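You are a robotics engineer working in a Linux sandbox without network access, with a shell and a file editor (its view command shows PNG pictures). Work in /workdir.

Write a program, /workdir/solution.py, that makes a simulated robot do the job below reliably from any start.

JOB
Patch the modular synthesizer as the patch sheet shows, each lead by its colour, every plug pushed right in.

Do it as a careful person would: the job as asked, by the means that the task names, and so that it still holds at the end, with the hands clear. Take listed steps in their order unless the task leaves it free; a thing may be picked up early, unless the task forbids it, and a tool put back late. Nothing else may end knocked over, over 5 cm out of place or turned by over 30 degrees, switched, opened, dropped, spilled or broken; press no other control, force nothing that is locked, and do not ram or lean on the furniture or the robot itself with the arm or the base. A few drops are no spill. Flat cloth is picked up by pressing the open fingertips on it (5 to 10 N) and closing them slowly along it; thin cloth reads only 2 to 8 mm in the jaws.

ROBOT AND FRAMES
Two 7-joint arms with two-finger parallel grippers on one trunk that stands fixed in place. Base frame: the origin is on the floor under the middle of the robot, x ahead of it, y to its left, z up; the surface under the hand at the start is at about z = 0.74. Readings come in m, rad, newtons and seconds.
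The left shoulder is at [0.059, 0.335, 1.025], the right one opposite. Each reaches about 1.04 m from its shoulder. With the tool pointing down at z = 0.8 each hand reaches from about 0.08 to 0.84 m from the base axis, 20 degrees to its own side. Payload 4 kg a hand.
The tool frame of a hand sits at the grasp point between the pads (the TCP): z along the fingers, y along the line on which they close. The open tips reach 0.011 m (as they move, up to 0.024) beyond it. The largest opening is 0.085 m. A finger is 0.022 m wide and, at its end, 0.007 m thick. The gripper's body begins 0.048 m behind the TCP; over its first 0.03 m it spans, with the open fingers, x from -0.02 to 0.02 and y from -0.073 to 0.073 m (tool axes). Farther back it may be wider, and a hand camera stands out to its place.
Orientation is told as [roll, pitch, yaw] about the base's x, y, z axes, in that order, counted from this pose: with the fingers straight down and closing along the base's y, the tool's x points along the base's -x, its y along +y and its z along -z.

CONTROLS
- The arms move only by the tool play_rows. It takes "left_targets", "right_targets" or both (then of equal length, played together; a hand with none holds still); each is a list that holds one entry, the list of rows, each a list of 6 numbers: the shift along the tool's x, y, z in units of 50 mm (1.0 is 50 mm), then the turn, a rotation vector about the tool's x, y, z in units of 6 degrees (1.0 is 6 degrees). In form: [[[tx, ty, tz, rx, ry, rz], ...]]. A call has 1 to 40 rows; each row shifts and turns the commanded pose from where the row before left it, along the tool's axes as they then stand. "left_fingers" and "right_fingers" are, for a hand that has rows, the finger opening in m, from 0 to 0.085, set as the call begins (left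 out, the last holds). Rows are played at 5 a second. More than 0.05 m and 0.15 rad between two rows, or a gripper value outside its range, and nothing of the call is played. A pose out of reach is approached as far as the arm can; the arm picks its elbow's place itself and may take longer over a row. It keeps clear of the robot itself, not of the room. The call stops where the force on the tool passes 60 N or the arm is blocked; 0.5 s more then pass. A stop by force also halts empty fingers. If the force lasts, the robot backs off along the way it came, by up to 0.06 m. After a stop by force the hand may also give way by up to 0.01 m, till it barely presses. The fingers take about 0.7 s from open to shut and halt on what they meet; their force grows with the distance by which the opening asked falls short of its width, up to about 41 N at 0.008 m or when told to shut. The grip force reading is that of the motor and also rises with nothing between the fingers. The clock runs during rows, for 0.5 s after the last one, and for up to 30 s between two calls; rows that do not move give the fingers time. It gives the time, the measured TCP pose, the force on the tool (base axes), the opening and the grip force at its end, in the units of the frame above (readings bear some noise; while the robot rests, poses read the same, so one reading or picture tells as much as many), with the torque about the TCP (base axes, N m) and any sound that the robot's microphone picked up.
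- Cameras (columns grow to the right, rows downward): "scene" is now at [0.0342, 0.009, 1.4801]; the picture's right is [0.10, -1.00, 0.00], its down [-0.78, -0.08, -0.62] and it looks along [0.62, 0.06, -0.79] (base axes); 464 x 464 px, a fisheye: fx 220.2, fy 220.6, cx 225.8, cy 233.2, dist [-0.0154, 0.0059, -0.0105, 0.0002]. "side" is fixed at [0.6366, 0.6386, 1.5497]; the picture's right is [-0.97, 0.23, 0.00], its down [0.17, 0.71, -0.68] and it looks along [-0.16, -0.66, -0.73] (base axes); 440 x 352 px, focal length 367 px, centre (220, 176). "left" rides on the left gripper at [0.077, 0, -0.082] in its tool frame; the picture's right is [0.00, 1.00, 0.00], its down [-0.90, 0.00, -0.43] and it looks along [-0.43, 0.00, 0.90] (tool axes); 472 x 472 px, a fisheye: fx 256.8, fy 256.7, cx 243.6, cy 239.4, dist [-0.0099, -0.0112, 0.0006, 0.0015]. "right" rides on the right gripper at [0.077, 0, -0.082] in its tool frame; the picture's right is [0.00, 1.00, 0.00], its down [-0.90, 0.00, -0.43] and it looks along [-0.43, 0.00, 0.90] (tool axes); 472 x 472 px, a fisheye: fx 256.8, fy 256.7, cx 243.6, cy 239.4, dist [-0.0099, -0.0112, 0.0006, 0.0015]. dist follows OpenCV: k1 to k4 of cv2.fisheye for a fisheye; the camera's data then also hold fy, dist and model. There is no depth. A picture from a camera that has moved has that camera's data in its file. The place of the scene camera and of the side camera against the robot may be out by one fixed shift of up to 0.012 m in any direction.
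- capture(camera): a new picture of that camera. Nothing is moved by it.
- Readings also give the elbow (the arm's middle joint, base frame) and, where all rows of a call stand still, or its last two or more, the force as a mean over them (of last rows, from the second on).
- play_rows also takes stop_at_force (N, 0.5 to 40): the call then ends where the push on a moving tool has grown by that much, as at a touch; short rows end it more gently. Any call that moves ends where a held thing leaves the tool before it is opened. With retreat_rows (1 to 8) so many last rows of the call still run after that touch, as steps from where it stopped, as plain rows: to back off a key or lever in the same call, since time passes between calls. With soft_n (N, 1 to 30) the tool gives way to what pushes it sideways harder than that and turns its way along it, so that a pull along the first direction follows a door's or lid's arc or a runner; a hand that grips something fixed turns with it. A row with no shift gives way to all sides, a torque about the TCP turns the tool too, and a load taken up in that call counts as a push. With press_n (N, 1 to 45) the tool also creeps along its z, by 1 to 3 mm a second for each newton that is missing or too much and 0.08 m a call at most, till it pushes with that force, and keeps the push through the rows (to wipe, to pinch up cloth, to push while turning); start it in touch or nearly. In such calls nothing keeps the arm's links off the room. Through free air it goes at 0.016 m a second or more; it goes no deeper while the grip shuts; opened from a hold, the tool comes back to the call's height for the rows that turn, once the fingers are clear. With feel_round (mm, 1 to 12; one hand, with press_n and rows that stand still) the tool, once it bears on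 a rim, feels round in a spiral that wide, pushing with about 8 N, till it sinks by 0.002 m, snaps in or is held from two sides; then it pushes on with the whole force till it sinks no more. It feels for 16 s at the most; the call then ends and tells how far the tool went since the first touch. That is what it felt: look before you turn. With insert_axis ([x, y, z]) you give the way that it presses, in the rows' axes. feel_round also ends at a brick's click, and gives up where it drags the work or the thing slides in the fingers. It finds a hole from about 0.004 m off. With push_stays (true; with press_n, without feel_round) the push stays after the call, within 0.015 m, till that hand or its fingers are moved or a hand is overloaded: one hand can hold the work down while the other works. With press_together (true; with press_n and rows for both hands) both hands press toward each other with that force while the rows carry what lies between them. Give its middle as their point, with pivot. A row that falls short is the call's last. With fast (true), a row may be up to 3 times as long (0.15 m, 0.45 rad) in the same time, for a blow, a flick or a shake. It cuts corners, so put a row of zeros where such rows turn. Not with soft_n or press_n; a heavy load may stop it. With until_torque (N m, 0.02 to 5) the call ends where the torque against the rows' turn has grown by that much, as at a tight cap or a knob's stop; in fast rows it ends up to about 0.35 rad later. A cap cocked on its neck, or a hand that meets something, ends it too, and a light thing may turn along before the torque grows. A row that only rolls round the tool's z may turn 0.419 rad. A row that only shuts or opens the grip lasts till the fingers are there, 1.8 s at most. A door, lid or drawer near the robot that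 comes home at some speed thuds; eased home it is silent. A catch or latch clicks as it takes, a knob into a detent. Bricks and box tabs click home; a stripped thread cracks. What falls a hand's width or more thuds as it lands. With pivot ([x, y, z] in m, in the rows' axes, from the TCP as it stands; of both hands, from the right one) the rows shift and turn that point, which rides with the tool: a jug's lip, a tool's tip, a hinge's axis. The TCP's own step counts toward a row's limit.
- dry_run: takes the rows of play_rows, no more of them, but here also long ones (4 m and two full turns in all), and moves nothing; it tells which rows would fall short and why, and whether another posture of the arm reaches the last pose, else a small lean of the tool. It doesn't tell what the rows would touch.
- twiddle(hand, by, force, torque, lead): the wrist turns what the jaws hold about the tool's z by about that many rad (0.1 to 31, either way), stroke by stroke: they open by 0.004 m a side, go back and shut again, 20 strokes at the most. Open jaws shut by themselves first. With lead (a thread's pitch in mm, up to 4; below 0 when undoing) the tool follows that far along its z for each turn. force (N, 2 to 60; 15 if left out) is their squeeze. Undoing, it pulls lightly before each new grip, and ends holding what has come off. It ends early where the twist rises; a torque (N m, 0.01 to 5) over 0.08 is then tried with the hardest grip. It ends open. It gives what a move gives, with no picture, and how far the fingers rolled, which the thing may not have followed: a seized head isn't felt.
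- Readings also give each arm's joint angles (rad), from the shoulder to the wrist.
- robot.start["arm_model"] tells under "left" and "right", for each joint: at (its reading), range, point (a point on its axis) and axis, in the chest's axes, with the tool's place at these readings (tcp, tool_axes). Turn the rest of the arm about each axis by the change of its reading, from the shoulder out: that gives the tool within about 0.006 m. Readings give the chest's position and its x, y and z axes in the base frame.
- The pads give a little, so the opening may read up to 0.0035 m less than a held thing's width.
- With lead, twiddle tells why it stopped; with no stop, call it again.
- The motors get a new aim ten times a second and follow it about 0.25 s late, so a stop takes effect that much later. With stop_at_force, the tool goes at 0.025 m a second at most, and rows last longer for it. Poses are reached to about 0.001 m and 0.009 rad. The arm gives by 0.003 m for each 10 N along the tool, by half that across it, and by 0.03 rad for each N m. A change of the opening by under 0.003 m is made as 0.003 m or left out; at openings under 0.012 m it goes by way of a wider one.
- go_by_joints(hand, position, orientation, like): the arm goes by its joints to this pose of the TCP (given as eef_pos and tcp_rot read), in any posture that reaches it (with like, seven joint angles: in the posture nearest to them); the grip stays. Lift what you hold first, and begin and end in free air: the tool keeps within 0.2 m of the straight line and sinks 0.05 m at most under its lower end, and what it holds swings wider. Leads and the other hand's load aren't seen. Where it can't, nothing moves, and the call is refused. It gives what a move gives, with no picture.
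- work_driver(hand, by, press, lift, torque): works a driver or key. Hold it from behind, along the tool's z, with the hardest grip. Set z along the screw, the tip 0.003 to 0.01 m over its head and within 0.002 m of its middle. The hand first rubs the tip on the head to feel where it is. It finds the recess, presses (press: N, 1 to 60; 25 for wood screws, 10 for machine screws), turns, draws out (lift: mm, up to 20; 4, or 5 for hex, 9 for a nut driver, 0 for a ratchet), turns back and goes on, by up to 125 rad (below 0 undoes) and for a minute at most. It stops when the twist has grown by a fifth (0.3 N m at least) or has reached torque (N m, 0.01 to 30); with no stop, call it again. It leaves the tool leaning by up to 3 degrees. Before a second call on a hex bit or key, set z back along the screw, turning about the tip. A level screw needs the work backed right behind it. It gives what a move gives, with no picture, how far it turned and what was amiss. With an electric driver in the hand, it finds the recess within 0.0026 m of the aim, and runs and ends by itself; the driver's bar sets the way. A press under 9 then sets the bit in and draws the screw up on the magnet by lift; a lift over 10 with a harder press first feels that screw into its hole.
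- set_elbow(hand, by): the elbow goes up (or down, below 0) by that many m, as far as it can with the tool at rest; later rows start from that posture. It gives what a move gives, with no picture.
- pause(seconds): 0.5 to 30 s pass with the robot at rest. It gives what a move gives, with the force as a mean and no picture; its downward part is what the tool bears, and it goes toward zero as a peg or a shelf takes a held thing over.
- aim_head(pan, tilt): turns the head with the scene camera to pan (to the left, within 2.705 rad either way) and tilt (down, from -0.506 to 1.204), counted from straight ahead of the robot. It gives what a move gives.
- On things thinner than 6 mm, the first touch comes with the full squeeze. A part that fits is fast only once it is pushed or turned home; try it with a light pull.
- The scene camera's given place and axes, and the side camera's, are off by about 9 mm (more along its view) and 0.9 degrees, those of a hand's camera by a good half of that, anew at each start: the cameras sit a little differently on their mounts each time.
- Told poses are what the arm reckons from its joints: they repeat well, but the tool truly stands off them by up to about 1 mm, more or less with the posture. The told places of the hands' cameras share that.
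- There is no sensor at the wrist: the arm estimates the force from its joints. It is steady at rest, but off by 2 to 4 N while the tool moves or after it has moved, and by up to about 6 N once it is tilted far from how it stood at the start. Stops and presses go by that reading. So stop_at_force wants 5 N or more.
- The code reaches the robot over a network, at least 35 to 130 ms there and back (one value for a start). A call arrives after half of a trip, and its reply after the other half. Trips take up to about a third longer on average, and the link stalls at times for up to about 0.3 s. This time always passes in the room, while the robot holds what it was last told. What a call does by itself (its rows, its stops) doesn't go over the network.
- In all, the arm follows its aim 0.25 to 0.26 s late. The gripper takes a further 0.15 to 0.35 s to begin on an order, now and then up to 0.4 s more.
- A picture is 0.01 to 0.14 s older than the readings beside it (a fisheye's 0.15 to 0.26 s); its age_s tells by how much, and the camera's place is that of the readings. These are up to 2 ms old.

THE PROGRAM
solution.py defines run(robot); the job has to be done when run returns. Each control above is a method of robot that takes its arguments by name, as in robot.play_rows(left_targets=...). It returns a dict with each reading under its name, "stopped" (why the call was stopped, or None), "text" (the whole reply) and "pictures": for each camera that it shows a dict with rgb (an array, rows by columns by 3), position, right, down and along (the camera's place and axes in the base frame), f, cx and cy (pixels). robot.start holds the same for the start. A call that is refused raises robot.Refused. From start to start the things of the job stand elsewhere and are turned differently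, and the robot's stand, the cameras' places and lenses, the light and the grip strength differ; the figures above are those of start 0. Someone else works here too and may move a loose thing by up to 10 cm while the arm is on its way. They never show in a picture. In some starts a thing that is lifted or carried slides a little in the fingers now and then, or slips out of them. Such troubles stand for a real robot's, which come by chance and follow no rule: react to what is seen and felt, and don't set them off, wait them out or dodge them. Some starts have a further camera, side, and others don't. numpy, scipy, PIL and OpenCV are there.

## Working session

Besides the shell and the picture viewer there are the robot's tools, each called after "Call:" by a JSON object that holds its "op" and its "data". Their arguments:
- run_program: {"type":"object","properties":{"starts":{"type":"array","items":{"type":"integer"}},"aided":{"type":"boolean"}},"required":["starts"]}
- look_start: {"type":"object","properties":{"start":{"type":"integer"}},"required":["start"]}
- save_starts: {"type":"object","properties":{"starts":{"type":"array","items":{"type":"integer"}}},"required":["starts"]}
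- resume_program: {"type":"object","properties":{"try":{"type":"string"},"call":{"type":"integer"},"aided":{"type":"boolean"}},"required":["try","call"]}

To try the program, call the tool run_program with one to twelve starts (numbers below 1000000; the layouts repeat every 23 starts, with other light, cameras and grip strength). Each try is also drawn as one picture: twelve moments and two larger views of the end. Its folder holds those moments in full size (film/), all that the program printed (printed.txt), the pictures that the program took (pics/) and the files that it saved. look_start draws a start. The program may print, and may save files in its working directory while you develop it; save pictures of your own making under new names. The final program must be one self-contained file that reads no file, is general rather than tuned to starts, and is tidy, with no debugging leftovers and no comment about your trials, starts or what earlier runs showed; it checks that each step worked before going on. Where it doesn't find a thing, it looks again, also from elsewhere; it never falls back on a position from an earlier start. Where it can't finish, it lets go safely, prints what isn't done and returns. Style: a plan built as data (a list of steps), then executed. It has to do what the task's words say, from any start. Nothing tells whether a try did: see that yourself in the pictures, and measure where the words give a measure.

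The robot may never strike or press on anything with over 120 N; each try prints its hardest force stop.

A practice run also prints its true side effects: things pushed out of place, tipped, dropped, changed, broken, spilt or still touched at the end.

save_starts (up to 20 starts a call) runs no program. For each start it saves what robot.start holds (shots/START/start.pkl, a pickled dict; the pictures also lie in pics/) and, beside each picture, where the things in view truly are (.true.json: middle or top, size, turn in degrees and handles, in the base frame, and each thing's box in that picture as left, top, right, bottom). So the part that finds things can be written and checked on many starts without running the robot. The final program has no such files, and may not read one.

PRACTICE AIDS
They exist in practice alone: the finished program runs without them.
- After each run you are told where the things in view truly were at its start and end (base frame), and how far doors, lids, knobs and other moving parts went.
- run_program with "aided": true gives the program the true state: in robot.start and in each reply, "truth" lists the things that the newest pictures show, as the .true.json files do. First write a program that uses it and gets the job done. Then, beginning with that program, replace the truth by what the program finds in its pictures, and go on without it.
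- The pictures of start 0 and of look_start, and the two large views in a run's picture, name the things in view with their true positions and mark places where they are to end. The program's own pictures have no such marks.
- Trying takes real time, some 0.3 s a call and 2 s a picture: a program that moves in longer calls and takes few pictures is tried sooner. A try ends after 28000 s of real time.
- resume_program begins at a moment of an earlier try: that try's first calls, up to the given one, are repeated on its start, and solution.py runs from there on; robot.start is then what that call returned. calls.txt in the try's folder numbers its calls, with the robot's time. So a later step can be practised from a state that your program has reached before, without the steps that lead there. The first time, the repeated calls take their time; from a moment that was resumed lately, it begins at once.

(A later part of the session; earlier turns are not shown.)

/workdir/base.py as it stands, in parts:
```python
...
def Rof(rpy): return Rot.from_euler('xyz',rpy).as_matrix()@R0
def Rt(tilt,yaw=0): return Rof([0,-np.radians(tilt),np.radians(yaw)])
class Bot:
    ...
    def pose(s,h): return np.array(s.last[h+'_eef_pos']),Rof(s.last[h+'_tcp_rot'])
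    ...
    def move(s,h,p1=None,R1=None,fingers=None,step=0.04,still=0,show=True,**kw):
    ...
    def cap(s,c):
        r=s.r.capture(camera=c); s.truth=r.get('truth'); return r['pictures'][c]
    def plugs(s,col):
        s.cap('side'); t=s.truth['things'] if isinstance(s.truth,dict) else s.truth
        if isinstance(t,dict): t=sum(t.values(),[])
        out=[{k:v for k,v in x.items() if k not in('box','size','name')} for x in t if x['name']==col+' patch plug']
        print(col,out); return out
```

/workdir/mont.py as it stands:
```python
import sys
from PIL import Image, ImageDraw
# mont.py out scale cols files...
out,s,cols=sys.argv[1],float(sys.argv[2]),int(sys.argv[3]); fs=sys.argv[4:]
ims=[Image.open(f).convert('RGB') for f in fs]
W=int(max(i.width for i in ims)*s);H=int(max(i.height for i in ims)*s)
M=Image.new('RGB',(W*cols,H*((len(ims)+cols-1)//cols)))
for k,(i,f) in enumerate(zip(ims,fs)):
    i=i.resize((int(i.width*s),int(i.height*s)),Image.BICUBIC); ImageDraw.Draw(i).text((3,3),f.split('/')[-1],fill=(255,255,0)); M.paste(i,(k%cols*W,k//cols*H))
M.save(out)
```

```bash
cd /workdir; cat runs/$(ls runs | tail -1)/printed.txt | head -20
```

```text
[0.6  0.   0.77] [(110, False), (80, True), (40, True), (0, True), (-40, True), (-80, False), (-110, False)]
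[0.6  0.3  0.77] [(110, True), (80, True), (40, True), (0, True), (-40, True), (-80, False), (-110, False)]
[0.55 0.75 0.77] [(110, True), (80, True), (40, True), (0, False), (-40, False), (-80, False), (-110, False)]
time_s: 13.9
left_eef_pos: [0.42, 0.1878, 1.1304]
left_tcp_rot: [0.0, 0.0, 0.004]
left_wrist_force: [-0.1, 0.4, -1.8]
left_wrist_torque: [-0.02, -0.11, 0.03]
left_gripper_width: 0.0851
left_finger_force: 0.1
left_joint angles: [-0.18, 0.241, -0.737, 1.377, -2.981, -1.585, -0.541]
left_elbow: [0.1528, 0.3539, 1.4339]
right_eef_pos: [0.4265, -0.1734, 1.1464]
right_tcp_rot: [0.0, -0.002, 0.002]
right_wrist_force: [-1.1, 0.4, -0.2]
right_wrist_torque: [-0.1, -0.17, 0.07]
right_gripper_width: 0.0851
right_finger_force: 0.0
right_joint angles: [-0.019, 0.246, -0.574, 1.293, 0.134, 1.639, 2.609]
right_elbow: [0.159, -0.338, 1.4342]
```

```bash
cd /workdir; cat >> base.py <<'E'
    def flip(s,h):
        q=list(s.last[h+'_joint angles']); q[4]-=np.pi; q[5]*=-1; q[6]-=np.pi
        s.last=s.r.go_by_joints(hand=h,position=s.last[h+'_eef_pos'],orientation=s.last[h+'_tcp_rot'],like=q); s.cmd[h]=s.pose(h)
def dirv(a): return np.array([np.cos(np.radians(a)),np.sin(np.radians(a)),0])
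E
cat > body.py <<'E'
T=25
def geo(T):
    t=np.radians(T); dz=0.0235*np.cos(t)+0.011*np.sin(t)+0.001-0.006; fr=0.0235*np.sin(t)+0.011*np.cos(t)+0.003
    return dz,fr
def pick(b,h,c,a):
    dz,fr=geo(T)
    p=np.array(c)-(fr-0.011)*dirv(a); p[2]=0.746+dz
    b.move(h,[p[0]-0.02,p[1],0.92],Rt(T,a),fingers=0.024,show=False)
    b.move(h,p+[0,0,0.04]-0.01*dirv(a),Rt(T,a),still=2,show=False); b.cap(h)
    b.move(h,p,step=0.02,still=1); b.cap('right')
    b.move(h,fingers=0.0,still=4)
    b.move(h,p+[-0.01,0,0.06],step=0.02,show=False)
def jp(j):
    dz,fr=geo(T); return np.array([0.701-fr,0.02+(7-j)*0.03,0.849+dz])
def insert(b,h,j,off=(0,0,0)):
    p=jp(j)+off
    b.move(h,p-[0.018,0,0],Rt(T,0),step=0.025,still=2); b.cap('right')
    b.move(h,p+[0.006,0,0],step=0.003,still=2,stop_at_force=22)
    b.move(h,b.pose(h)[0],show=False)
    b.move(h,fingers=0.02,still=3,show=False)
    b.move(h,b.cmd[h][0]+[-0.015,0,0.07],step=0.02,still=2,show=False); b.cap(h); b.cap('right')
def run(robot):
    b=Bot(robot)
    b.move('right',[0.55,-0.13,0.93],Rof([np.radians(75),0,0]),show=False)
    b.flip('left')
    pick(b,'left',[0.579,0.095,0.746],-11)
    for z in [0.9,1.0,1.08]:
        b.move('left',[0.60,0.12,z],Rt(T,0),step=0.02,still=5,show=False); b.cap('right'); b.plugs('red')
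    b.move('left',jp(0)+[-0.04,-0.02,0.2],still=10,show=False); b.cap('right')
    b.move('left',jp(0)+[-0.04,-0.02,0.0],step=0.015,still=3,show=False); b.cap('right'); b.plugs('red')
    insert(b,'left',0)
    P=b.plugs('red'); q=min(P,key=lambda x:x['centre'][2])
    pick(b,'left',q['centre'],q['yaw']+90)
    insert(b,'left',2,(0,0.0015,0))
    b.plugs('red')
    pick(b,'left',[0.638,0.153,0.746],6)
    b.move('left',[0.56,0.10,0.95],Rt(T,0),step=0.02,still=2); b.cap('right'); b.cap('left'); b.plugs('green'); b.plugs('red')
E
cat base.py body.py > solution.py
```

```text
(no output)
```

Call:
{"op": "run_program", "data": {"starts": [0], "aided": true}}

```text
start 0: the program ran to its end; ended at 83 s after 60 calls; force stops 1, the hardest at 66 N; side effects: patch green b is still touched; picture: runs/007_start0/film.png
truly, at the start (base frame, m): yellow patch lead middle [0.436, 0.32, 0.742]; yellow patch plug middle [0.546, 0.339, 0.746], turned -94.0 degrees; yellow patch plug middle [0.541, 0.285, 0.746], turned -94.0 degrees; green patch lead middle [0.528, 0.168, 0.743]; green patch plug middle [0.632, 0.206, 0.746], turned -84.0 degrees; green patch plug middle [0.638, 0.153, 0.746], turned -84.0 degrees; red patch lead middle [0.468, 0.091, 0.743]; red patch plug middle [0.579, 0.095, 0.746], turned -101.0 degrees; red patch plug middle [0.568, 0.043, 0.746], turned -103.0 degrees; white patch lead middle [0.557, 0.026, 0.744]; white patch plug middle [0.659, 0.082, 0.746], turned -74.0 degrees; white patch plug middle [0.661, 0.028, 0.746], turned -73.0 degrees; blue patch lead middle [0.558, -0.048, 0.744]; blue patch plug middle [0.661, -0.032, 0.746], turned -96.0 degrees; blue patch plug middle [0.668, -0.085, 0.746], turned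 -97.0 degrees; orange patch lead middle [0.591, -0.342, 0.743]
truly, at the end (base frame, m): yellow patch lead middle [0.436, 0.32, 0.742]; yellow patch plug middle [0.546, 0.339, 0.746], turned -94.0 degrees; yellow patch plug middle [0.541, 0.285, 0.746], turned -94.0 degrees; green patch lead middle [0.524, 0.157, 0.818]; green patch plug middle [0.635, 0.214, 0.75], turned -76.0 degrees; green patch plug middle [0.581, 0.11, 0.934], turned -90.0 degrees; red patch lead middle [0.561, 0.168, 0.849]; red patch plug middle [0.69, 0.23, 0.848], turned -90.0 degrees; red patch plug middle [0.579, 0.073, 0.76], turned 124.0 degrees; white patch lead middle [0.557, 0.026, 0.744]; white patch plug middle [0.659, 0.082, 0.746], turned -74.0 degrees; white patch plug middle [0.661, 0.028, 0.746], turned -73.0 degrees; blue patch lead middle [0.558, -0.048, 0.744]; blue patch plug middle [0.661, -0.032, 0.746], turned -96.0 degrees; blue patch plug middle [0.668, -0.085, 0.746], turned -97.0 degrees; orange patch lead middle [0.591, -0.342, 0.743]
': [0.579, 0.037, 0.761], 'yaw': 142.0, 'tilt': 37, 'foot_top_z': [0.736, 0.786]}]
red [{'centre': [0.651, 0.21, 0.849], 'yaw': -90.0, 'tilt': 90, 'foot_top_z': [0.843, 0.855]}, {'centre': [0.579, 0.073, 0.76], 'yaw': 124.0, 'tilt': 43, 'foot_top_z': [0.735, 0.784]}]
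move left [0.6595 0.2304 0.8698] err [-0.6  0.4 -0.1] [0.  0.1 0.1] F [-2.6, -1.2, -1.5] w 0.0121 40.7 None t 41.3 {}
move left [0.6768 0.23   0.869 ] err [-7.3  0.  -0.9] [-0.2  1.   0.2] F [-17.4, 0.5, 2.2] w 0.0121 40.9 None t 44.1 {'heard': 'snap'}
red [{'centre': [0.69, 0.23, 0.848], 'yaw': -90.0, 'tilt': 90, 'foot_top_z': [0.842, 0.854]}, {'centre': [0.579, 0.073, 0.76], 'yaw': 124.0, 'tilt': 43, 'foot_top_z': [0.735, 0.784]}]
move left [0.6034 0.0738 0.8034] err [14.5 -5.9 36.5] [-5.4 11.6 -3. ] F [-1.7, -1.1, 1.5] w 0.0235 0.0 stopped in row 4 (left hand): the force on the tool passed its limit at 66 N (the readings are from after the stop); the commanded pose is now the measured one t 56.3 {'stops so far': '1, the hardest at 66 N'}
move left [0.6053 0.0783 0.8076] err [1.9 4.5 4.2] [ 0.6 -2.6  0. ] F [-2.7, 0.6, 0.7] w 0.0 32.9 None t 58.3 {'stops so far': '1, the hardest at 66 N'}
move left [0.6667 0.1771 0.8679] err [ 6.6  5.6 -2. ] [1.8 2.8 0.1] F [-1.8, 0.0, -2.8] w 0.0 33.1 None t 64.4 {'stops so far': '1, the hardest at 66 N'}
move left [0.6829 0.1774 0.8676] err [-1.2  5.9 -2.3] [1.5 3.7 0.2] F [-18.2, 2.9, 5.7] w 0.0 33.0 None t 67.2 {'stops so far': '1, the hardest at 66 N'}
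red [{'centre': [0.69, 0.23, 0.848], 'yaw': -90.0, 'tilt': 90, 'foot_top_z': [0.842, 0.854]}, {'centre': [0.579, 0.073, 0.76], 'yaw': 124.0, 'tilt': 43, 'foot_top_z': [0.735, 0.784]}]
move left [0.6269 0.1547 0.7671] err [0.7 2.9 0.2] [1.4 3.1 0.2] F [-1.9, -0.3, 0.0] w 0.024 0.1 None t 76.6 {'stops so far': '1, the hardest at 66 N'}
move left [0.6269 0.155  0.767 ] err [0.7 3.2 0.1] [1.4 3.1 0.2] F [-1.4, 0.6, -0.2] w 0.0121 40.1 None t 78.8 {'stops so far': '1, the hardest at 66 N'}
move left [0.57   0.1102 0.9545] err [10.  10.2  4.5] [ 1.4  2.9 -0. ] F [-2.1, 1.4, -3.3] w 0.0121 40.8 None t 82.7 {'stops so far': '1, the hardest at 66 N'}
green [{'centre': [0.635, 0.213, 0.75], 'yaw': -76.0, 'tilt': 83, 'foot_top_z': [0.738, 0.762]}, {'centre': [0.581, 0.11, 0.934], 'yaw': -90.0, 'tilt': 91, 'foot_top_z': [0.927, 0.94]}]
red [{'centre': [0.69, 0.23, 0.848], 'yaw': -90.0, 'tilt': 90, 'foot_top_z': [0.842, 0.854]}, {'centre': [0.579, 0.073, 0.76], 'yaw': 124.0, 'tilt': 43, 'foot_top_z': [0.735, 0.784]}]
```

```bash
cd /workdir; R=runs/$(ls runs | tail -1); head -12 $R/printed.txt | cut -c1-260; python3 mont.py v/a.png 1.0 4 $(ls $R/pics/*_right.png | tail -n +2)
```

```text
move left [0.566  0.0978 0.7663] err [-1.3  0.5 -0.6] [-0.1  0.3  0. ] F [-2.4, 0.2, 1.5] w 0.0244 0.7 None t 21.4 {}
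move left [0.5662 0.0981 0.7667] err [-1.1  0.8 -0.2] [-0.1  0.2  0. ] F [-2.2, 0.9, -0.6] w 0.0121 40.7 None t 23.4 {}
red [{'centre': [0.612, 0.12, 0.878], 'yaw': -90.0, 'tilt': 90, 'foot_top_z': [0.872, 0.884]}, {'centre': [0.57, 0.04, 0.748], 'yaw': -120.0, 'tilt': 90, 'foot_top_z': [0.74, 0.757]}]
red [{'centre': [0.613, 0.12, 0.978], 'yaw': -90.0, 'tilt': 90, 'foot_top_z': [0.972, 0.984]}, {'centre': [0.574, 0.036, 0.752], 'yaw': -174.0, 'tilt': 64, 'foot_top_z': [0.734, 0.77]}]
red [{'centre': [0.614, 0.12, 1.058], 'yaw': -90.0, 'tilt': 90, 'foot_top_z': [1.052, 1.064]}, {'centre': [0.579, 0.037, 0.761], 'yaw': 142.0, 'tilt': 37, 'foot_top_z': [0.736, 0.786]}]
red [{'centre': [0.651, 0.21, 0.849], 'yaw': -90.0, 'tilt': 90, 'foot_top_z': [0.843, 0.855]}, {'centre': [0.579, 0.073, 0.76], 'yaw': 124.0, 'tilt': 43, 'foot_top_z': [0.735, 0.784]}]
move left [0.6595 0.2304 0.8698] err [-0.6  0.4 -0.1] [0.  0.1 0.1] F [-2.6, -1.2, -1.5] w 0.0121 40.7 None t 41.3 {}
move left [0.6768 0.23   0.869 ] err [-7.3  0.  -0.9] [-0.2  1.   0.2] F [-17.4, 0.5, 2.2] w 0.0121 40.9 None t 44.1 {'heard': 'snap'}
red [{'centre': [0.69, 0.23, 0.848], 'yaw': -90.0, 'tilt': 90, 'foot_top_z': [0.842, 0.854]}, {'centre': [0.579, 0.073, 0.76], 'yaw': 124.0, 'tilt': 43, 'foot_top_z': [0.735, 0.784]}]
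move left [0.6034 0.0738 0.8034] err [14.5 -5.9 36.5] [-5.4 11.6 -3. ] F [-1.7, -1.1, 1.5] w 0.0235 0.0 stopped in row 4 (left hand): the force on the tool passed its limit at 66 N (the readings are from after the stop); the commanded pose is now the measured 
move left [0.6053 0.0783 0.8076] err [1.9 4.5 4.2] [ 0.6 -2.6  0. ] F [-2.7, 0.6, 0.7] w 0.0 32.9 None t 58.3 {'stops so far': '1, the hardest at 66 N'}
move left [0.6667 0.1771 0.8679] err [ 6.6  5.6 -2. ] [1.8 2.8 0.1] F [-1.8, 0.0, -2.8] w 0.0 33.1 None t 64.4 {'stops so far': '1, the hardest at 66 N'}
```

View /workdir/v/a.png

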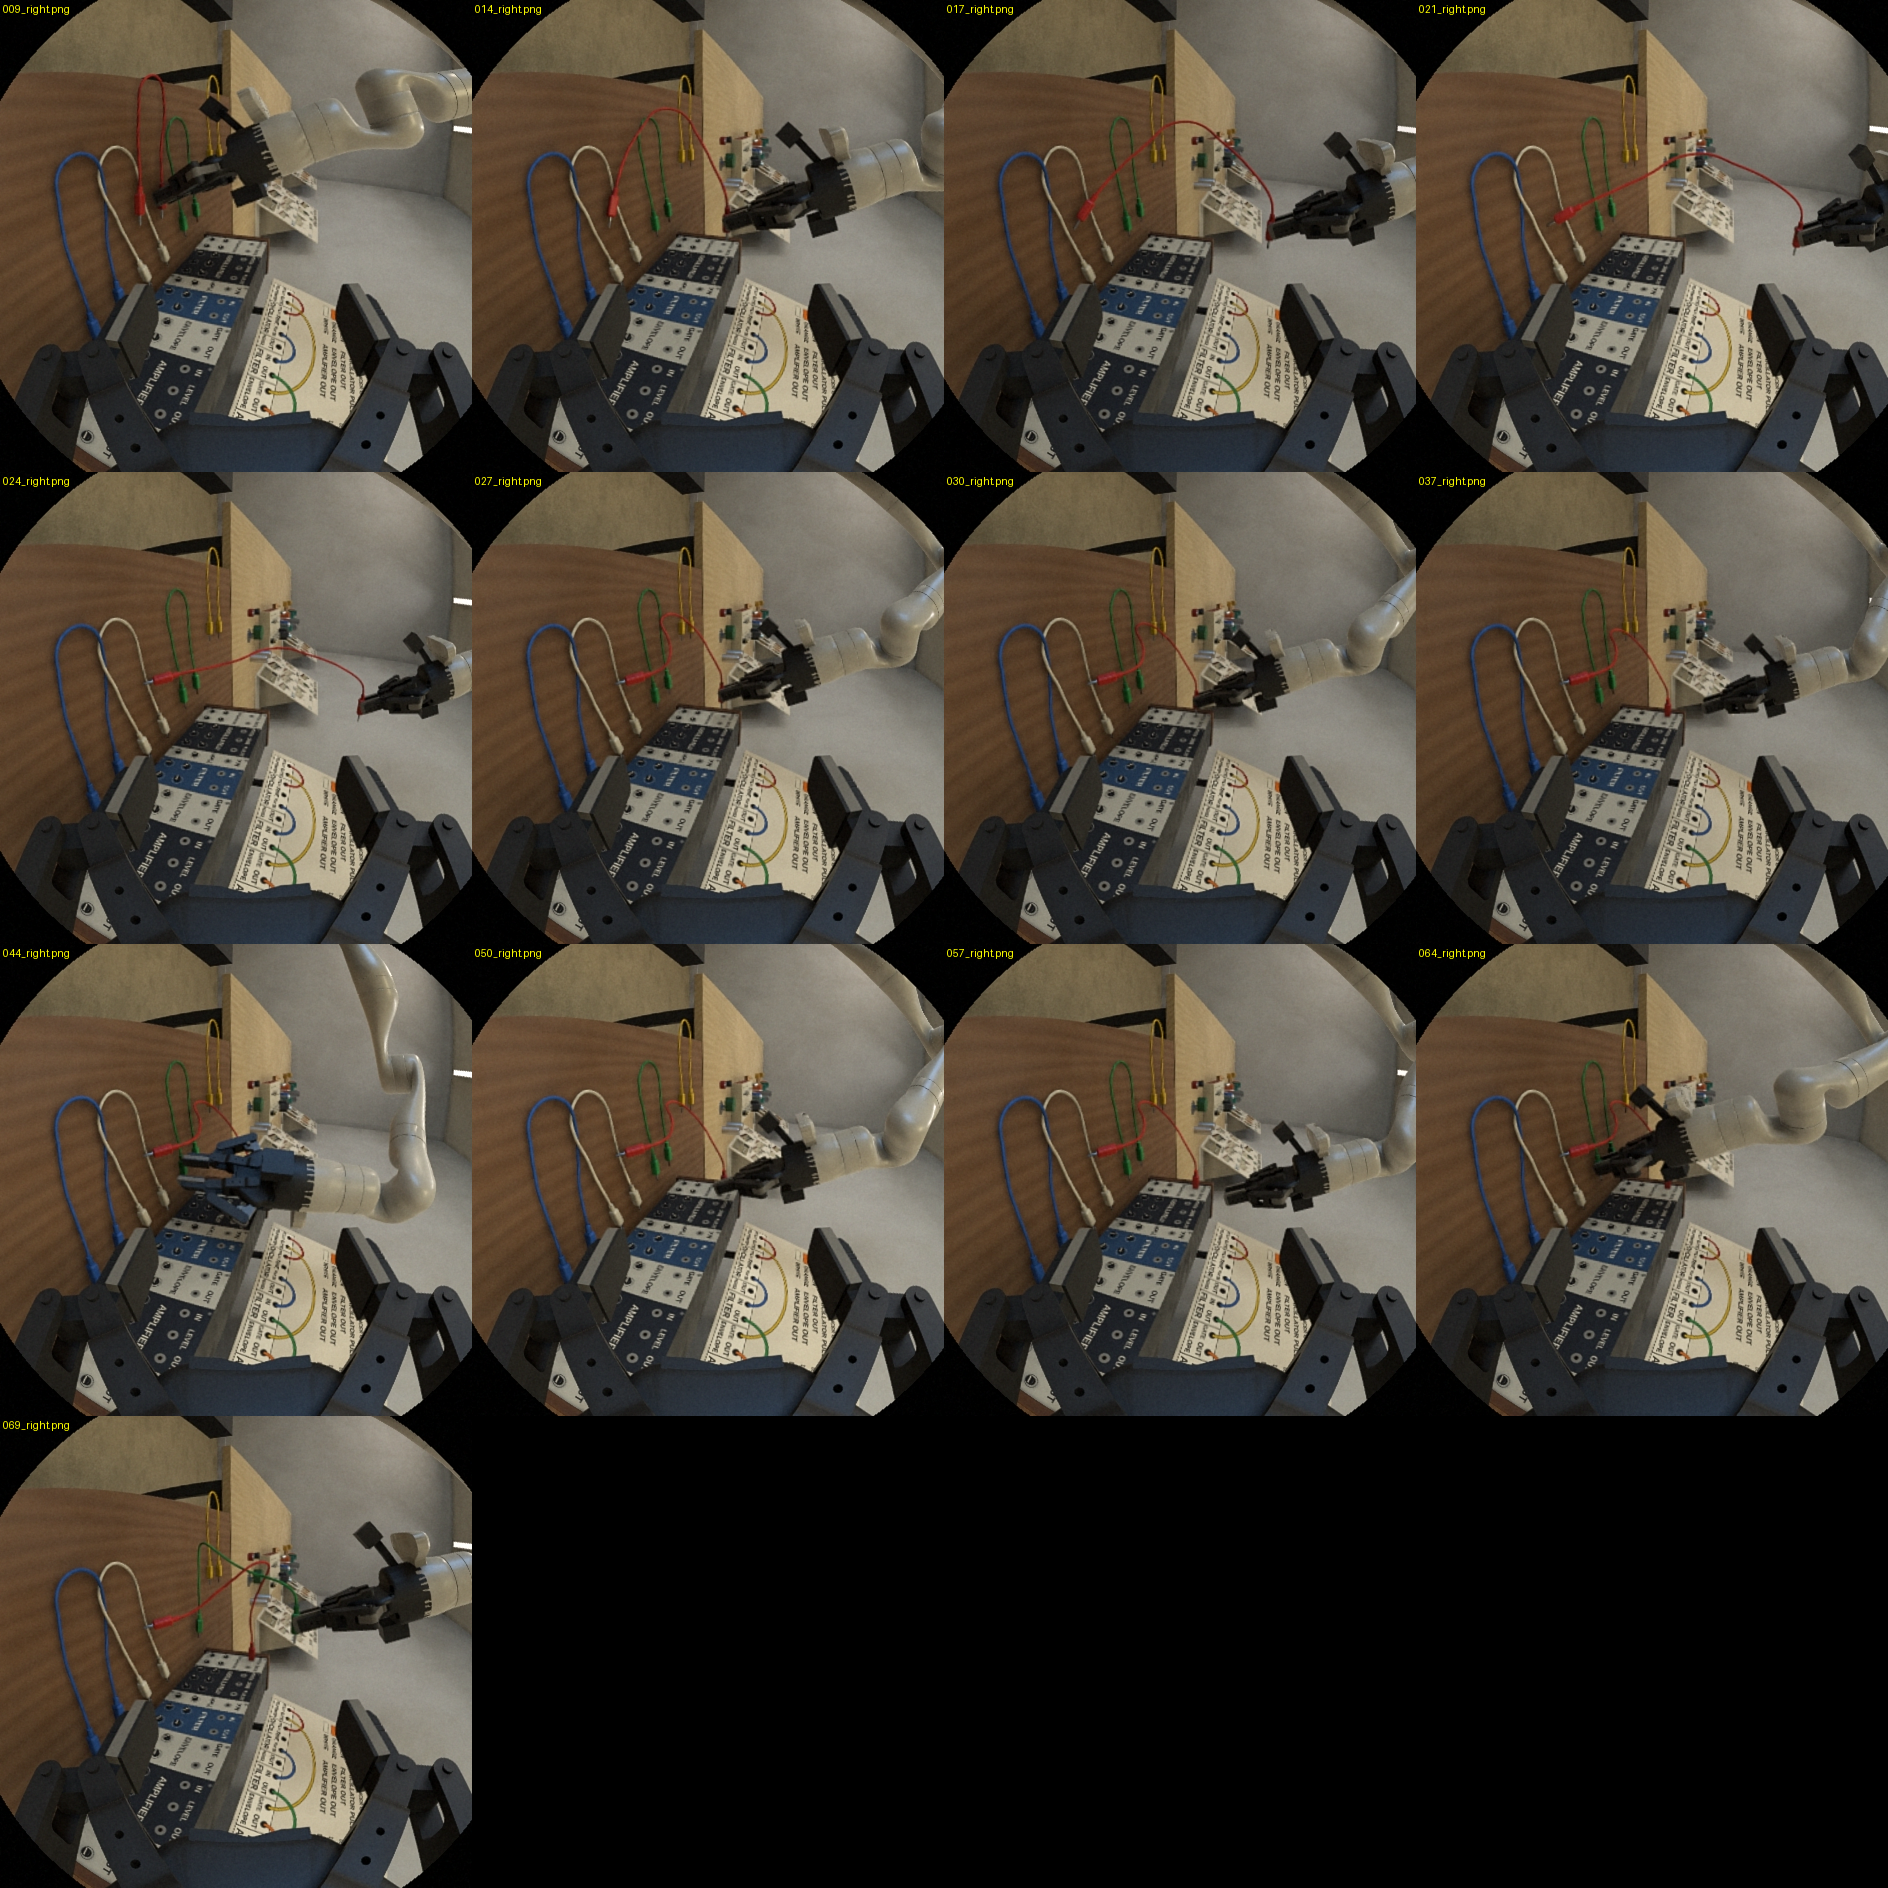

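```bash
cd /workdir; python3 - <<'E'
s=open('base.py').read()
s=s.replace("""        out=[{k:v for k,v in x.items() if k not in('box','size','name')} for x in t if x['name']==col+' patch plug']
        print(col,out); return out""","""        out=[x for x in t if x['name']==col+' patch plug']
        print(col,' | '.join(f"{x['centre']} yaw {(x['yaw']+270)%360-180:.0f} tilt {90-x.get('tilt',0)}" for x in out)); return out""").replace("s.cap('side'); t=","s.cap(cam); t=").replace("def plugs(s,col)","def plugs(s,col,cam='right')")
open('base.py','w').write(s)
E
python3 - <<'E'
s=open('/workdir/body.py').read()
s=s[:s.index('def run')]+'''def run(robot):
    b=Bot(robot); h='left'
    b.move('right',[0.55,-0.05,0.97],Rof([np.radians(85),0,0]),show=False)
    b.flip('left')
    pick(b,'left',[0.546,0.339,0.746],-4)
    def go(p,t=T,yaw=0,still=3,step=0.02,look=True):
        b.move(h,p,Rt(t,yaw),step=step,still=still,show=False)
        if look: b.plugs('yellow')
    go([0.58,0.33,1.16],still=5); go([0.58,0.33,1.16],still=5); go([0.58,0.33,1.16],still=10)
    go([0.58,0.33,1.16],t=60,still=10)
    go([0.64,0.33,1.16],t=25,still=10)
    go([0.64,0.33,1.10]); go([0.55,0.33,1.0]); go([0.50,0.33,0.88]); go([0.66,0.33,0.87])
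    go([0.64,0.33,1.16],still=10)
    go([0.64,0.33,1.10],look=False); go([0.55,0.27,1.0]); go([0.50,0.27,0.82]); go([0.66,0.33,0.87])
'''
open('/workdir/body.py','w').write(s)
E
cat base.py body.py > solution.py
```

```text
(no output)
```

Call:
{"op": "run_program", "data": {"starts": [0], "aided": true}}

```text
start 0: the program ran to its end; ended at 70 s after 36 calls; force stops 0; side effects: patch yellow a is still touched; picture: runs/008_start0/film.png
truly, at the start (base frame, m): yellow patch lead middle [0.436, 0.32, 0.742]; yellow patch plug middle [0.546, 0.339, 0.746], turned -94.0 degrees; yellow patch plug middle [0.541, 0.285, 0.746], turned -94.0 degrees; green patch lead middle [0.528, 0.168, 0.743]; green patch plug middle [0.632, 0.206, 0.746], turned -84.0 degrees; green patch plug middle [0.638, 0.153, 0.746], turned -84.0 degrees; red patch lead middle [0.468, 0.091, 0.743]; red patch plug middle [0.579, 0.095, 0.746], turned -101.0 degrees; red patch plug middle [0.568, 0.043, 0.746], turned -103.0 degrees; white patch lead middle [0.557, 0.026, 0.744]; white patch plug middle [0.659, 0.082, 0.746], turned -74.0 degrees; white patch plug middle [0.661, 0.028, 0.746], turned -73.0 degrees; blue patch lead middle [0.558, -0.048, 0.744]; blue patch plug middle [0.661, -0.032, 0.746], turned -96.0 degrees; blue patch plug middle [0.668, -0.085, 0.746], turned -97.0 degrees; orange patch lead middle [0.591, -0.342, 0.743]
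truly, at the end (base frame, m): yellow patch lead middle [0.576, 0.306, 0.779]; yellow patch plug middle [0.673, 0.329, 0.849], turned -90.0 degrees; yellow patch plug middle [0.652, 0.352, 0.747], turned -33.0 degrees; green patch lead middle [0.528, 0.168, 0.743]; green patch plug middle [0.632, 0.206, 0.746], turned -84.0 degrees; green patch plug middle [0.638, 0.153, 0.746], turned -84.0 degrees; red patch lead middle [0.468, 0.091, 0.743]; red patch plug middle [0.579, 0.095, 0.746], turned -101.0 degrees; red patch plug middle [0.568, 0.043, 0.746], turned -103.0 degrees; white patch lead middle [0.557, 0.026, 0.744]; white patch plug middle [0.659, 0.082, 0.746], turned -74.0 degrees; white patch plug middle [0.661, 0.028, 0.746], turned -73.0 degrees; blue patch lead middle [0.558, -0.048, 0.744]; blue patch plug middle [0.661, -0.032, 0.746], turned -96.0 degrees; blue patch plug middle [0.668, -0.085, 0.746], turned -97.0 degrees; orange patch lead middle [0.591, -0.342, 0.743]
move left [0.5331 0.34   0.7662] err [-1.   0.2 -0.7] [-0.1  0.2  0.4] F [-1.6, -0.1, -0.4] w 0.024 0.0 None t 21.5 {}
move left [0.5331 0.34   0.7665] err [-1.   0.2 -0.4] [-0.1  0.2  0.4] F [-0.8, -0.1, 1.2] w 0.0121 41.1 None t 23.5 {}
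yellow [0.593, 0.33, 1.139] yaw 0 tilt 0 | [0.5, 0.338, 0.802] yaw -176 tilt 88
yellow [0.593, 0.33, 1.139] yaw 0 tilt 0 | [0.509, 0.331, 0.8] yaw -173 tilt 90
yellow [0.593, 0.33, 1.139] yaw 0 tilt 0 | [0.516, 0.325, 0.799] yaw -172 tilt 89
yellow [0.603, 0.329, 1.15] yaw 0 tilt -35 | [0.543, 0.322, 0.783] yaw -174 tilt 88
yellow [0.653, 0.329, 1.139] yaw 0 tilt 0 | [0.572, 0.321, 0.8] yaw -172 tilt 88
yellow [0.653, 0.329, 1.079] yaw 0 tilt 0 | [0.569, 0.325, 0.765] yaw -169 tilt 77
yellow [0.563, 0.329, 0.979] yaw 0 tilt 0 | [0.556, 0.322, 0.751] yaw -127 tilt 23
yellow [0.512, 0.33, 0.86] yaw 0 tilt 0 | [0.555, 0.321, 0.747] yaw 2 tilt 0
yellow [0.672, 0.329, 0.849] yaw 0 tilt 0 | [0.631, 0.289, 0.747] yaw -8 tilt 0
yellow [0.653, 0.329, 1.14] yaw 0 tilt 0 | [0.568, 0.33, 0.8] yaw -173 tilt 89
yellow [0.562, 0.269, 0.98] yaw 0 tilt 0 | [0.556, 0.318, 0.752] yaw -130 tilt 23
yellow [0.512, 0.27, 0.8] yaw 0 tilt 0 | [0.54, 0.325, 0.747] yaw 29 tilt 0
yellow [0.673, 0.329, 0.849] yaw 0 tilt 0 | [0.651, 0.352, 0.747] yaw 58 tilt 0
```

```bash
cd /workdir; R=runs/$(ls runs | tail -1); python3 - $R <<'E'
import sys,glob
from PIL import Image
fs=sorted(glob.glob(sys.argv[1]+'/pics/*_right.png'))[2:]
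M=Image.new('RGB',(7*280,2*360))
for k,f in enumerate(fs[:14]):
    M.paste(Image.open(f).rotate(90).crop((30,40,310,400)),(k%7*280,k//7*360))
M.save('v/a.png')
E
```

```text
(no output)
```

View /workdir/v/a.png

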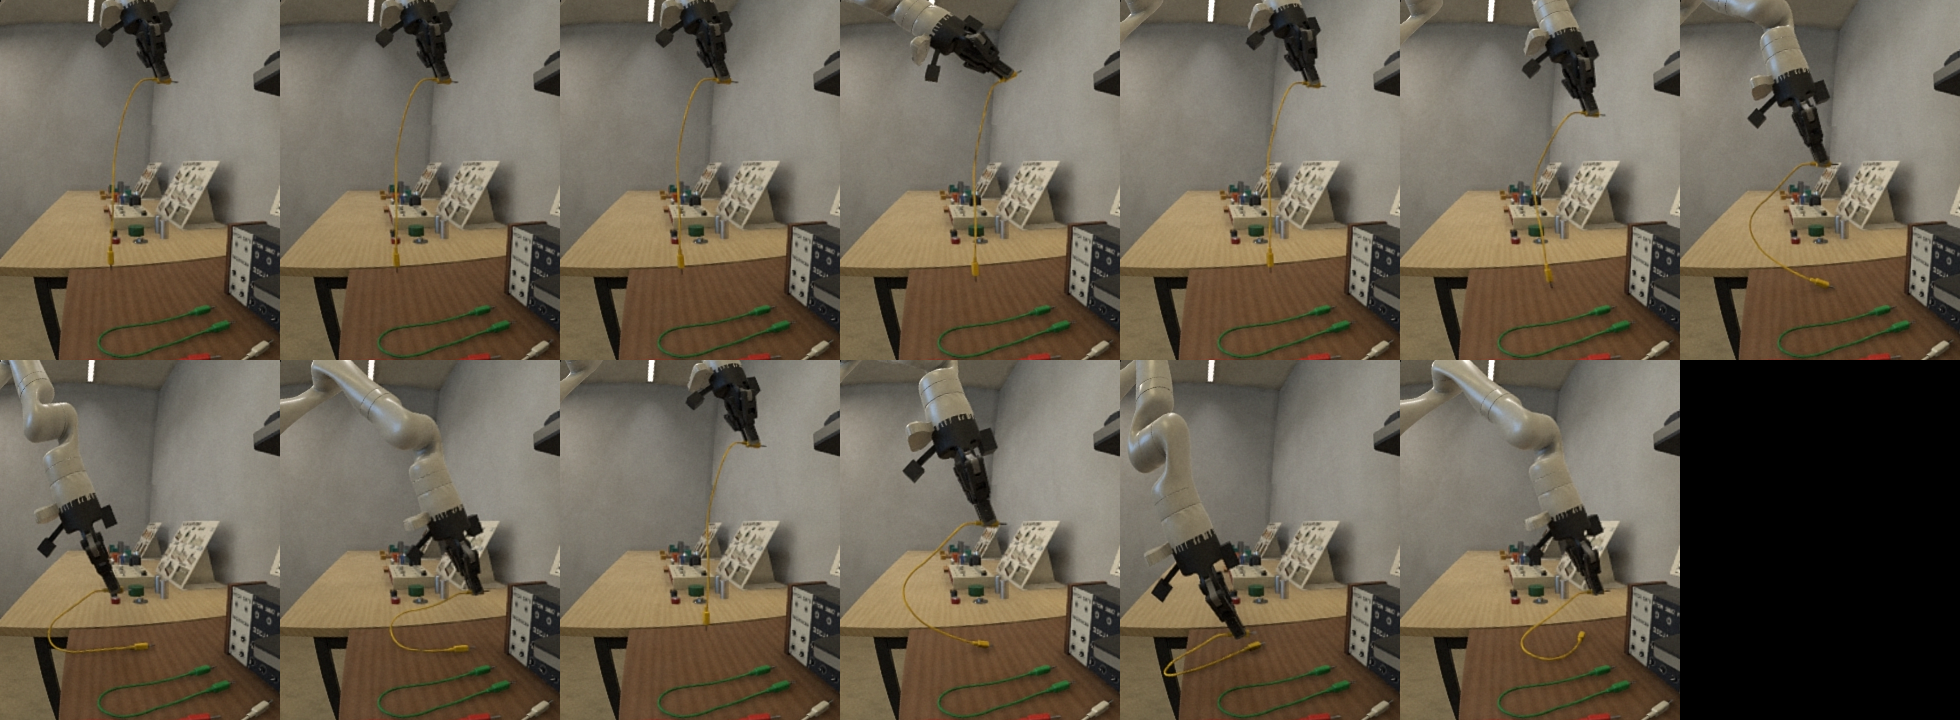

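```bash
cd /workdir; python3 - <<'E'
s=open('/workdir/body.py').read()
s=s[:s.index('def run')]+'''def run(robot):
    b=Bot(robot); h='left'
    b.move('right',[0.55,-0.15,0.93],Rof([np.radians(80),0,0]),show=False)
    b.flip('left')
    pick(b,'left',[0.579,0.095,0.746],-11)
    dz,fr=geo(T)
    J=np.array([0.701,0.02+(7-4)*0.03,0.849])
    def trial(oy,oz,pitch=0,yaw=0,feel=False):
        Q=Rot.from_euler('yz',[pitch,yaw],degrees=True).as_matrix(); R=Q@Rt(T)
        tip=Q@np.array([fr+0.015,0,-dz]); p=J+[0,oy,oz]-tip
        b.move(h,p-[0.006,0,0],R,step=0.02,show=False,still=1)
        if feel:
            r=b.move(h,p-[0.001,0,0],show=False)
            r=b.move(h,still=3,press_n=18,feel_round=5,insert_axis=list(R.T@[1,0,0]),show=False)
            print(r['text'].split('head pan')[1][18:],r['time_s'])
        else: r=b.move(h,p+[0.023,0,0],step=0.003,still=2,stop_at_force=20,show=False)
        q,_=b.pose(h); print((oy,oz,pitch,yaw),'in',np.round((q-p)*1000,1),r[h+'_wrist_force'],r.get('heard'),(r['stopped'] or '')[:60])
        b.cmd[h]=b.pose(h)
        r=b.move(h,q-[0.003,0,0],still=1,show=False); f=[]
        r=b.move(h,q-[0.028,0,0],step=0.003,show=False,stop_at_force=5); 
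        if r['stopped']: print('   out',r['stopped'][:100],r[h+'_wrist_force'],np.round((b.pose(h)[0]-p)*1000,1))
        b.move(h,q-[0.028,0,0],step=0.01,show=False); b.cmd[h]=b.pose(h)
    b.move(h,jp(4)-[0.03,0,0],Rt(T),step=0.02)
    for a in [(0,0),(0.002,0),(-0.002,0),(0,0.002),(0,-0.002),(0.003,0),(0,-0.003),(0,0.003)]: trial(*a)
    b.plugs('red')
    for a in [(0,0,6),(0,0,-6),(0,0,0,6),(0,0,12)]: trial(*a)
    b.plugs('red')
    trial(0.004,0,feel=True); trial(0,-0.004,feel=True); trial(0,0,feel=True)
    b.plugs('red')
'''
open('/workdir/body.py','w').write(s)
E
cat base.py body.py > solution.py
```

```text
(no output)
```

Call:
{"op": "run_program", "data": {"starts": [0], "aided": true}}

```text
start 0: the program ran to its end; ended at 141 s after 91 calls; force stops 0; side effects: patch red a is still touched; picture: runs/009_start0/film.png
truly, at the start (base frame, m): yellow patch lead middle [0.436, 0.32, 0.742]; yellow patch plug middle [0.546, 0.339, 0.746], turned -94.0 degrees; yellow patch plug middle [0.541, 0.285, 0.746], turned -94.0 degrees; green patch lead middle [0.528, 0.168, 0.743]; green patch plug middle [0.632, 0.206, 0.746], turned -84.0 degrees; green patch plug middle [0.638, 0.153, 0.746], turned -84.0 degrees; red patch lead middle [0.468, 0.091, 0.743]; red patch plug middle [0.579, 0.095, 0.746], turned -101.0 degrees; red patch plug middle [0.568, 0.043, 0.746], turned -103.0 degrees; white patch lead middle [0.557, 0.026, 0.744]; white patch plug middle [0.659, 0.082, 0.746], turned -74.0 degrees; white patch plug middle [0.661, 0.028, 0.746], turned -73.0 degrees; blue patch lead middle [0.558, -0.048, 0.744]; blue patch plug middle [0.661, -0.032, 0.746], turned -96.0 degrees; blue patch plug middle [0.668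, -0.085, 0.746], turned -97.0 degrees; orange patch lead middle [0.591, -0.342, 0.743]
truly, at the end (base frame, m): yellow patch lead middle [0.436, 0.32, 0.742]; yellow patch plug middle [0.546, 0.339, 0.746], turned -94.0 degrees; yellow patch plug middle [0.541, 0.285, 0.746], turned -94.0 degrees; green patch lead middle [0.528, 0.168, 0.743]; green patch plug middle [0.632, 0.206, 0.746], turned -84.0 degrees; green patch plug middle [0.638, 0.153, 0.746], turned -84.0 degrees; red patch lead middle [0.554, 0.129, 0.783]; red patch plug middle [0.663, 0.111, 0.849], turned -90.0 degrees; red patch plug middle [0.583, 0.017, 0.748], turned -150.0 degrees; white patch lead middle [0.557, 0.026, 0.744]; white patch plug middle [0.659, 0.082, 0.746], turned -74.0 degrees; white patch plug middle [0.661, 0.028, 0.746], turned -73.0 degrees; blue patch lead middle [0.558, -0.048, 0.744]; blue patch plug middle [0.661, -0.032, 0.746], turned -96.0 degrees; blue patch plug middle [0.668, -0.085, 0.746], turned -97.0 degrees; orange patch lead middle [0.591, -0.342, 0.743]
asked; the commanded p [-2.9, -2.3, -2.3] [14.3 -2.7 -1.4]
(0, -0.003, 0, 0) in [ 1.  -0.1  0.7] [-2.1, 0.8, 0.5] None stopped in row 7 (left hand): the force on the tool changed 
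(0, 0.003, 0, 0) in [ 0.4 -0.9 -0.8] [-5.2, 0.9, -1.0] None stopped in row 8 (left hand): the force on the tool changed 
red [0.649, 0.11, 0.852] yaw 0 tilt 0 | [0.583, 0.017, 0.748] yaw -60 tilt 0
(0, 0, 6, 0) in [ 6.4 -0.1 -1.6] [-3.8, 2.2, -1.2] None stopped in row 10 (left hand): the force on the tool changed
   out stopped in row 3 (left hand): the force on the tool changed by as much as was asked; the commanded p [-7.7, 0.5, -0.1] [ 3.5 -0.1 -1.6]
(0, 0, -6, 0) in [ 7.4  0.3 -1.1] [-3.6, 0.0, -1.9] None stopped in row 9 (left hand): the force on the tool changed 
   out stopped in row 2 (left hand): the force on the tool changed by as much as was asked; the commanded p [-1.9, 1.3, -1.7] [ 7.3  0.3 -1.3]
(0, 0, 0, 6) in [ 7.3  0.6 -0.8] [-3.3, 2.0, -1.4] None stopped in row 10 (left hand): the force on the tool changed
   out stopped in row 2 (left hand): the force on the tool changed by as much as was asked; the commanded p [-6.8, 1.3, -1.8] [ 4.   0.5 -0.6]
(0, 0, 12, 0) in [ 3.3 -0.2 -1. ] [-3.8, 1.6, -1.7] None stopped in row 8 (left hand): the force on the tool changed 
red [0.654, 0.111, 0.853] yaw 0 tilt 13 | [0.583, 0.017, 0.748] yaw -60 tilt 0
904]
stopped in row 4 (left hand): it sank and bears again, or is held from two sides; the commanded pose is now the measured one 118.3
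(0.004, 0, 0, 0) in [10.5 -3.5 -0.1] [-2.3, 2.0, -4.3] None stopped in row 4 (left hand): it sank and bears again, or is
904]
heard: snap
stopped in row 4 (left hand): it sank and bears again, or is held from two sides; the commanded pose is now the measured one 130.0
(0, -0.004, 0, 0) in [14.7  0.3  4.4] [-3.9, 0.0, -2.4] snap stopped in row 4 (left hand): it sank and bears again, or is
   out stopped in row 2 (left hand): the force on the tool changed by as much as was asked; the commanded p [-1.0, 0.3, -1.1] [14.   0.5  4.4]
904]
stopped in row 4 (left hand): it sank and bears again, or is held from two sides; the commanded pose is now the measured one 137.9
(0, 0, 0, 0) in [12.6 -0.1 -0.3] [0.5, -2.2, -1.8] None stopped in row 4 (left hand): it sank and bears again, or is
   out stopped in row 3 (left hand): the force on the tool changed by as much as was asked; the commanded p [-4.3, 1.2, -0.2] [ 8.1 -0.1 -0.1]
red [0.663, 0.111, 0.849] yaw 0 tilt 2 | [0.583, 0.017, 0.748] yaw -60 tilt 0
```

```bash
cd /workdir; R=runs/$(ls runs | tail -1); head -22 $R/printed.txt | cut -c1-220
```

```text
move left [0.5664 0.0972 0.7662] err [-0.9 -0.1 -0.7] [0.2 0.1 0.1] F [-1.4, 0.2, -0.7] w 0.024 0.0 None t 21.4 {}
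move left [0.5666 0.097  0.7665] err [-0.7 -0.3 -0.4] [0.2 0.1 0.1] F [-2.0, 2.5, -0.8] w 0.0121 41.1 None t 23.4 {}
move left [0.648  0.11   0.8692] err [-0.1  0.  -0.7] [0.3 0.3 0.2] F [-3.9, -0.5, -0.6] w 0.0121 40.8 None t 26.4 {}
(0, 0, 0, 0) in [14.4  0.  -1.1] [-19.5, 4.0, 2.6] snap 
   out stopped in row 4 (left hand): the force on the tool changed by as much as was asked; the commanded p [-1.9, 0.2, -1.6] [14.   0.3 -1.4]
(0.002, 0, 0, 0) in [14.6 -1.6 -1. ] [-21.5, 2.3, 1.9] snap 
   out stopped in row 4 (left hand): the force on the tool changed by as much as was asked; the commanded p [-2.9, -2.0, -3.1] [14.2 -1.5 -1.4]
(-0.002, 0, 0, 0) in [ 0.3 -1.7 -0.6] [-6.2, 0.8, -1.5] None stopped in row 7 (left hand): the force on the tool changed 
(0, 0.002, 0, 0) in [ 0.1 -1.2  0.3] [-3.8, -1.4, 0.1] None stopped in row 7 (left hand): the force on the tool changed 
(0, -0.002, 0, 0) in [14.4  0.1  0.6] [-20.8, 4.3, 4.2] snap 
   out stopped in row 5 (left hand): the force on the tool changed by as much as was asked; the commanded p [-4.3, 0.4, -0.9] [13.2  0.2  0.2]
(0.003, 0, 0, 0) in [14.7 -2.9 -1. ] [-19.3, -0.3, 1.2] snap 
   out stopped in row 4 (left hand): the force on the tool changed by as much as was asked; the commanded p [-2.9, -2.3, -2.3] [14.3 -2.7 -1.4]
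(0, -0.003, 0, 0) in [ 1.  -0.1  0.7] [-2.1, 0.8, 0.5] None stopped in row 7 (left hand): the force on the tool changed 
(0, 0.003, 0, 0) in [ 0.4 -0.9 -0.8] [-5.2, 0.9, -1.0] None stopped in row 8 (left hand): the force on the tool changed 
red [0.649, 0.11, 0.852] yaw 0 tilt 0 | [0.583, 0.017, 0.748] yaw -60 tilt 0
(0, 0, 6, 0) in [ 6.4 -0.1 -1.6] [-3.8, 2.2, -1.2] None stopped in row 10 (left hand): the force on the tool changed
   out stopped in row 3 (left hand): the force on the tool changed by as much as was asked; the commanded p [-7.7, 0.5, -0.1] [ 3.5 -0.1 -1.6]
(0, 0, -6, 0) in [ 7.4  0.3 -1.1] [-3.6, 0.0, -1.9] None stopped in row 9 (left hand): the force on the tool changed 
   out stopped in row 2 (left hand): the force on the tool changed by as much as was asked; the commanded p [-1.9, 1.3, -1.7] [ 7.3  0.3 -1.3]
(0, 0, 0, 6) in [ 7.3  0.6 -0.8] [-3.3, 2.0, -1.4] None stopped in row 10 (left hand): the force on the tool changed
   out stopped in row 2 (left hand): the force on the tool changed by as much as was asked; the commanded p [-6.8, 1.3, -1.8] [ 4.   0.5 -0.6]
```

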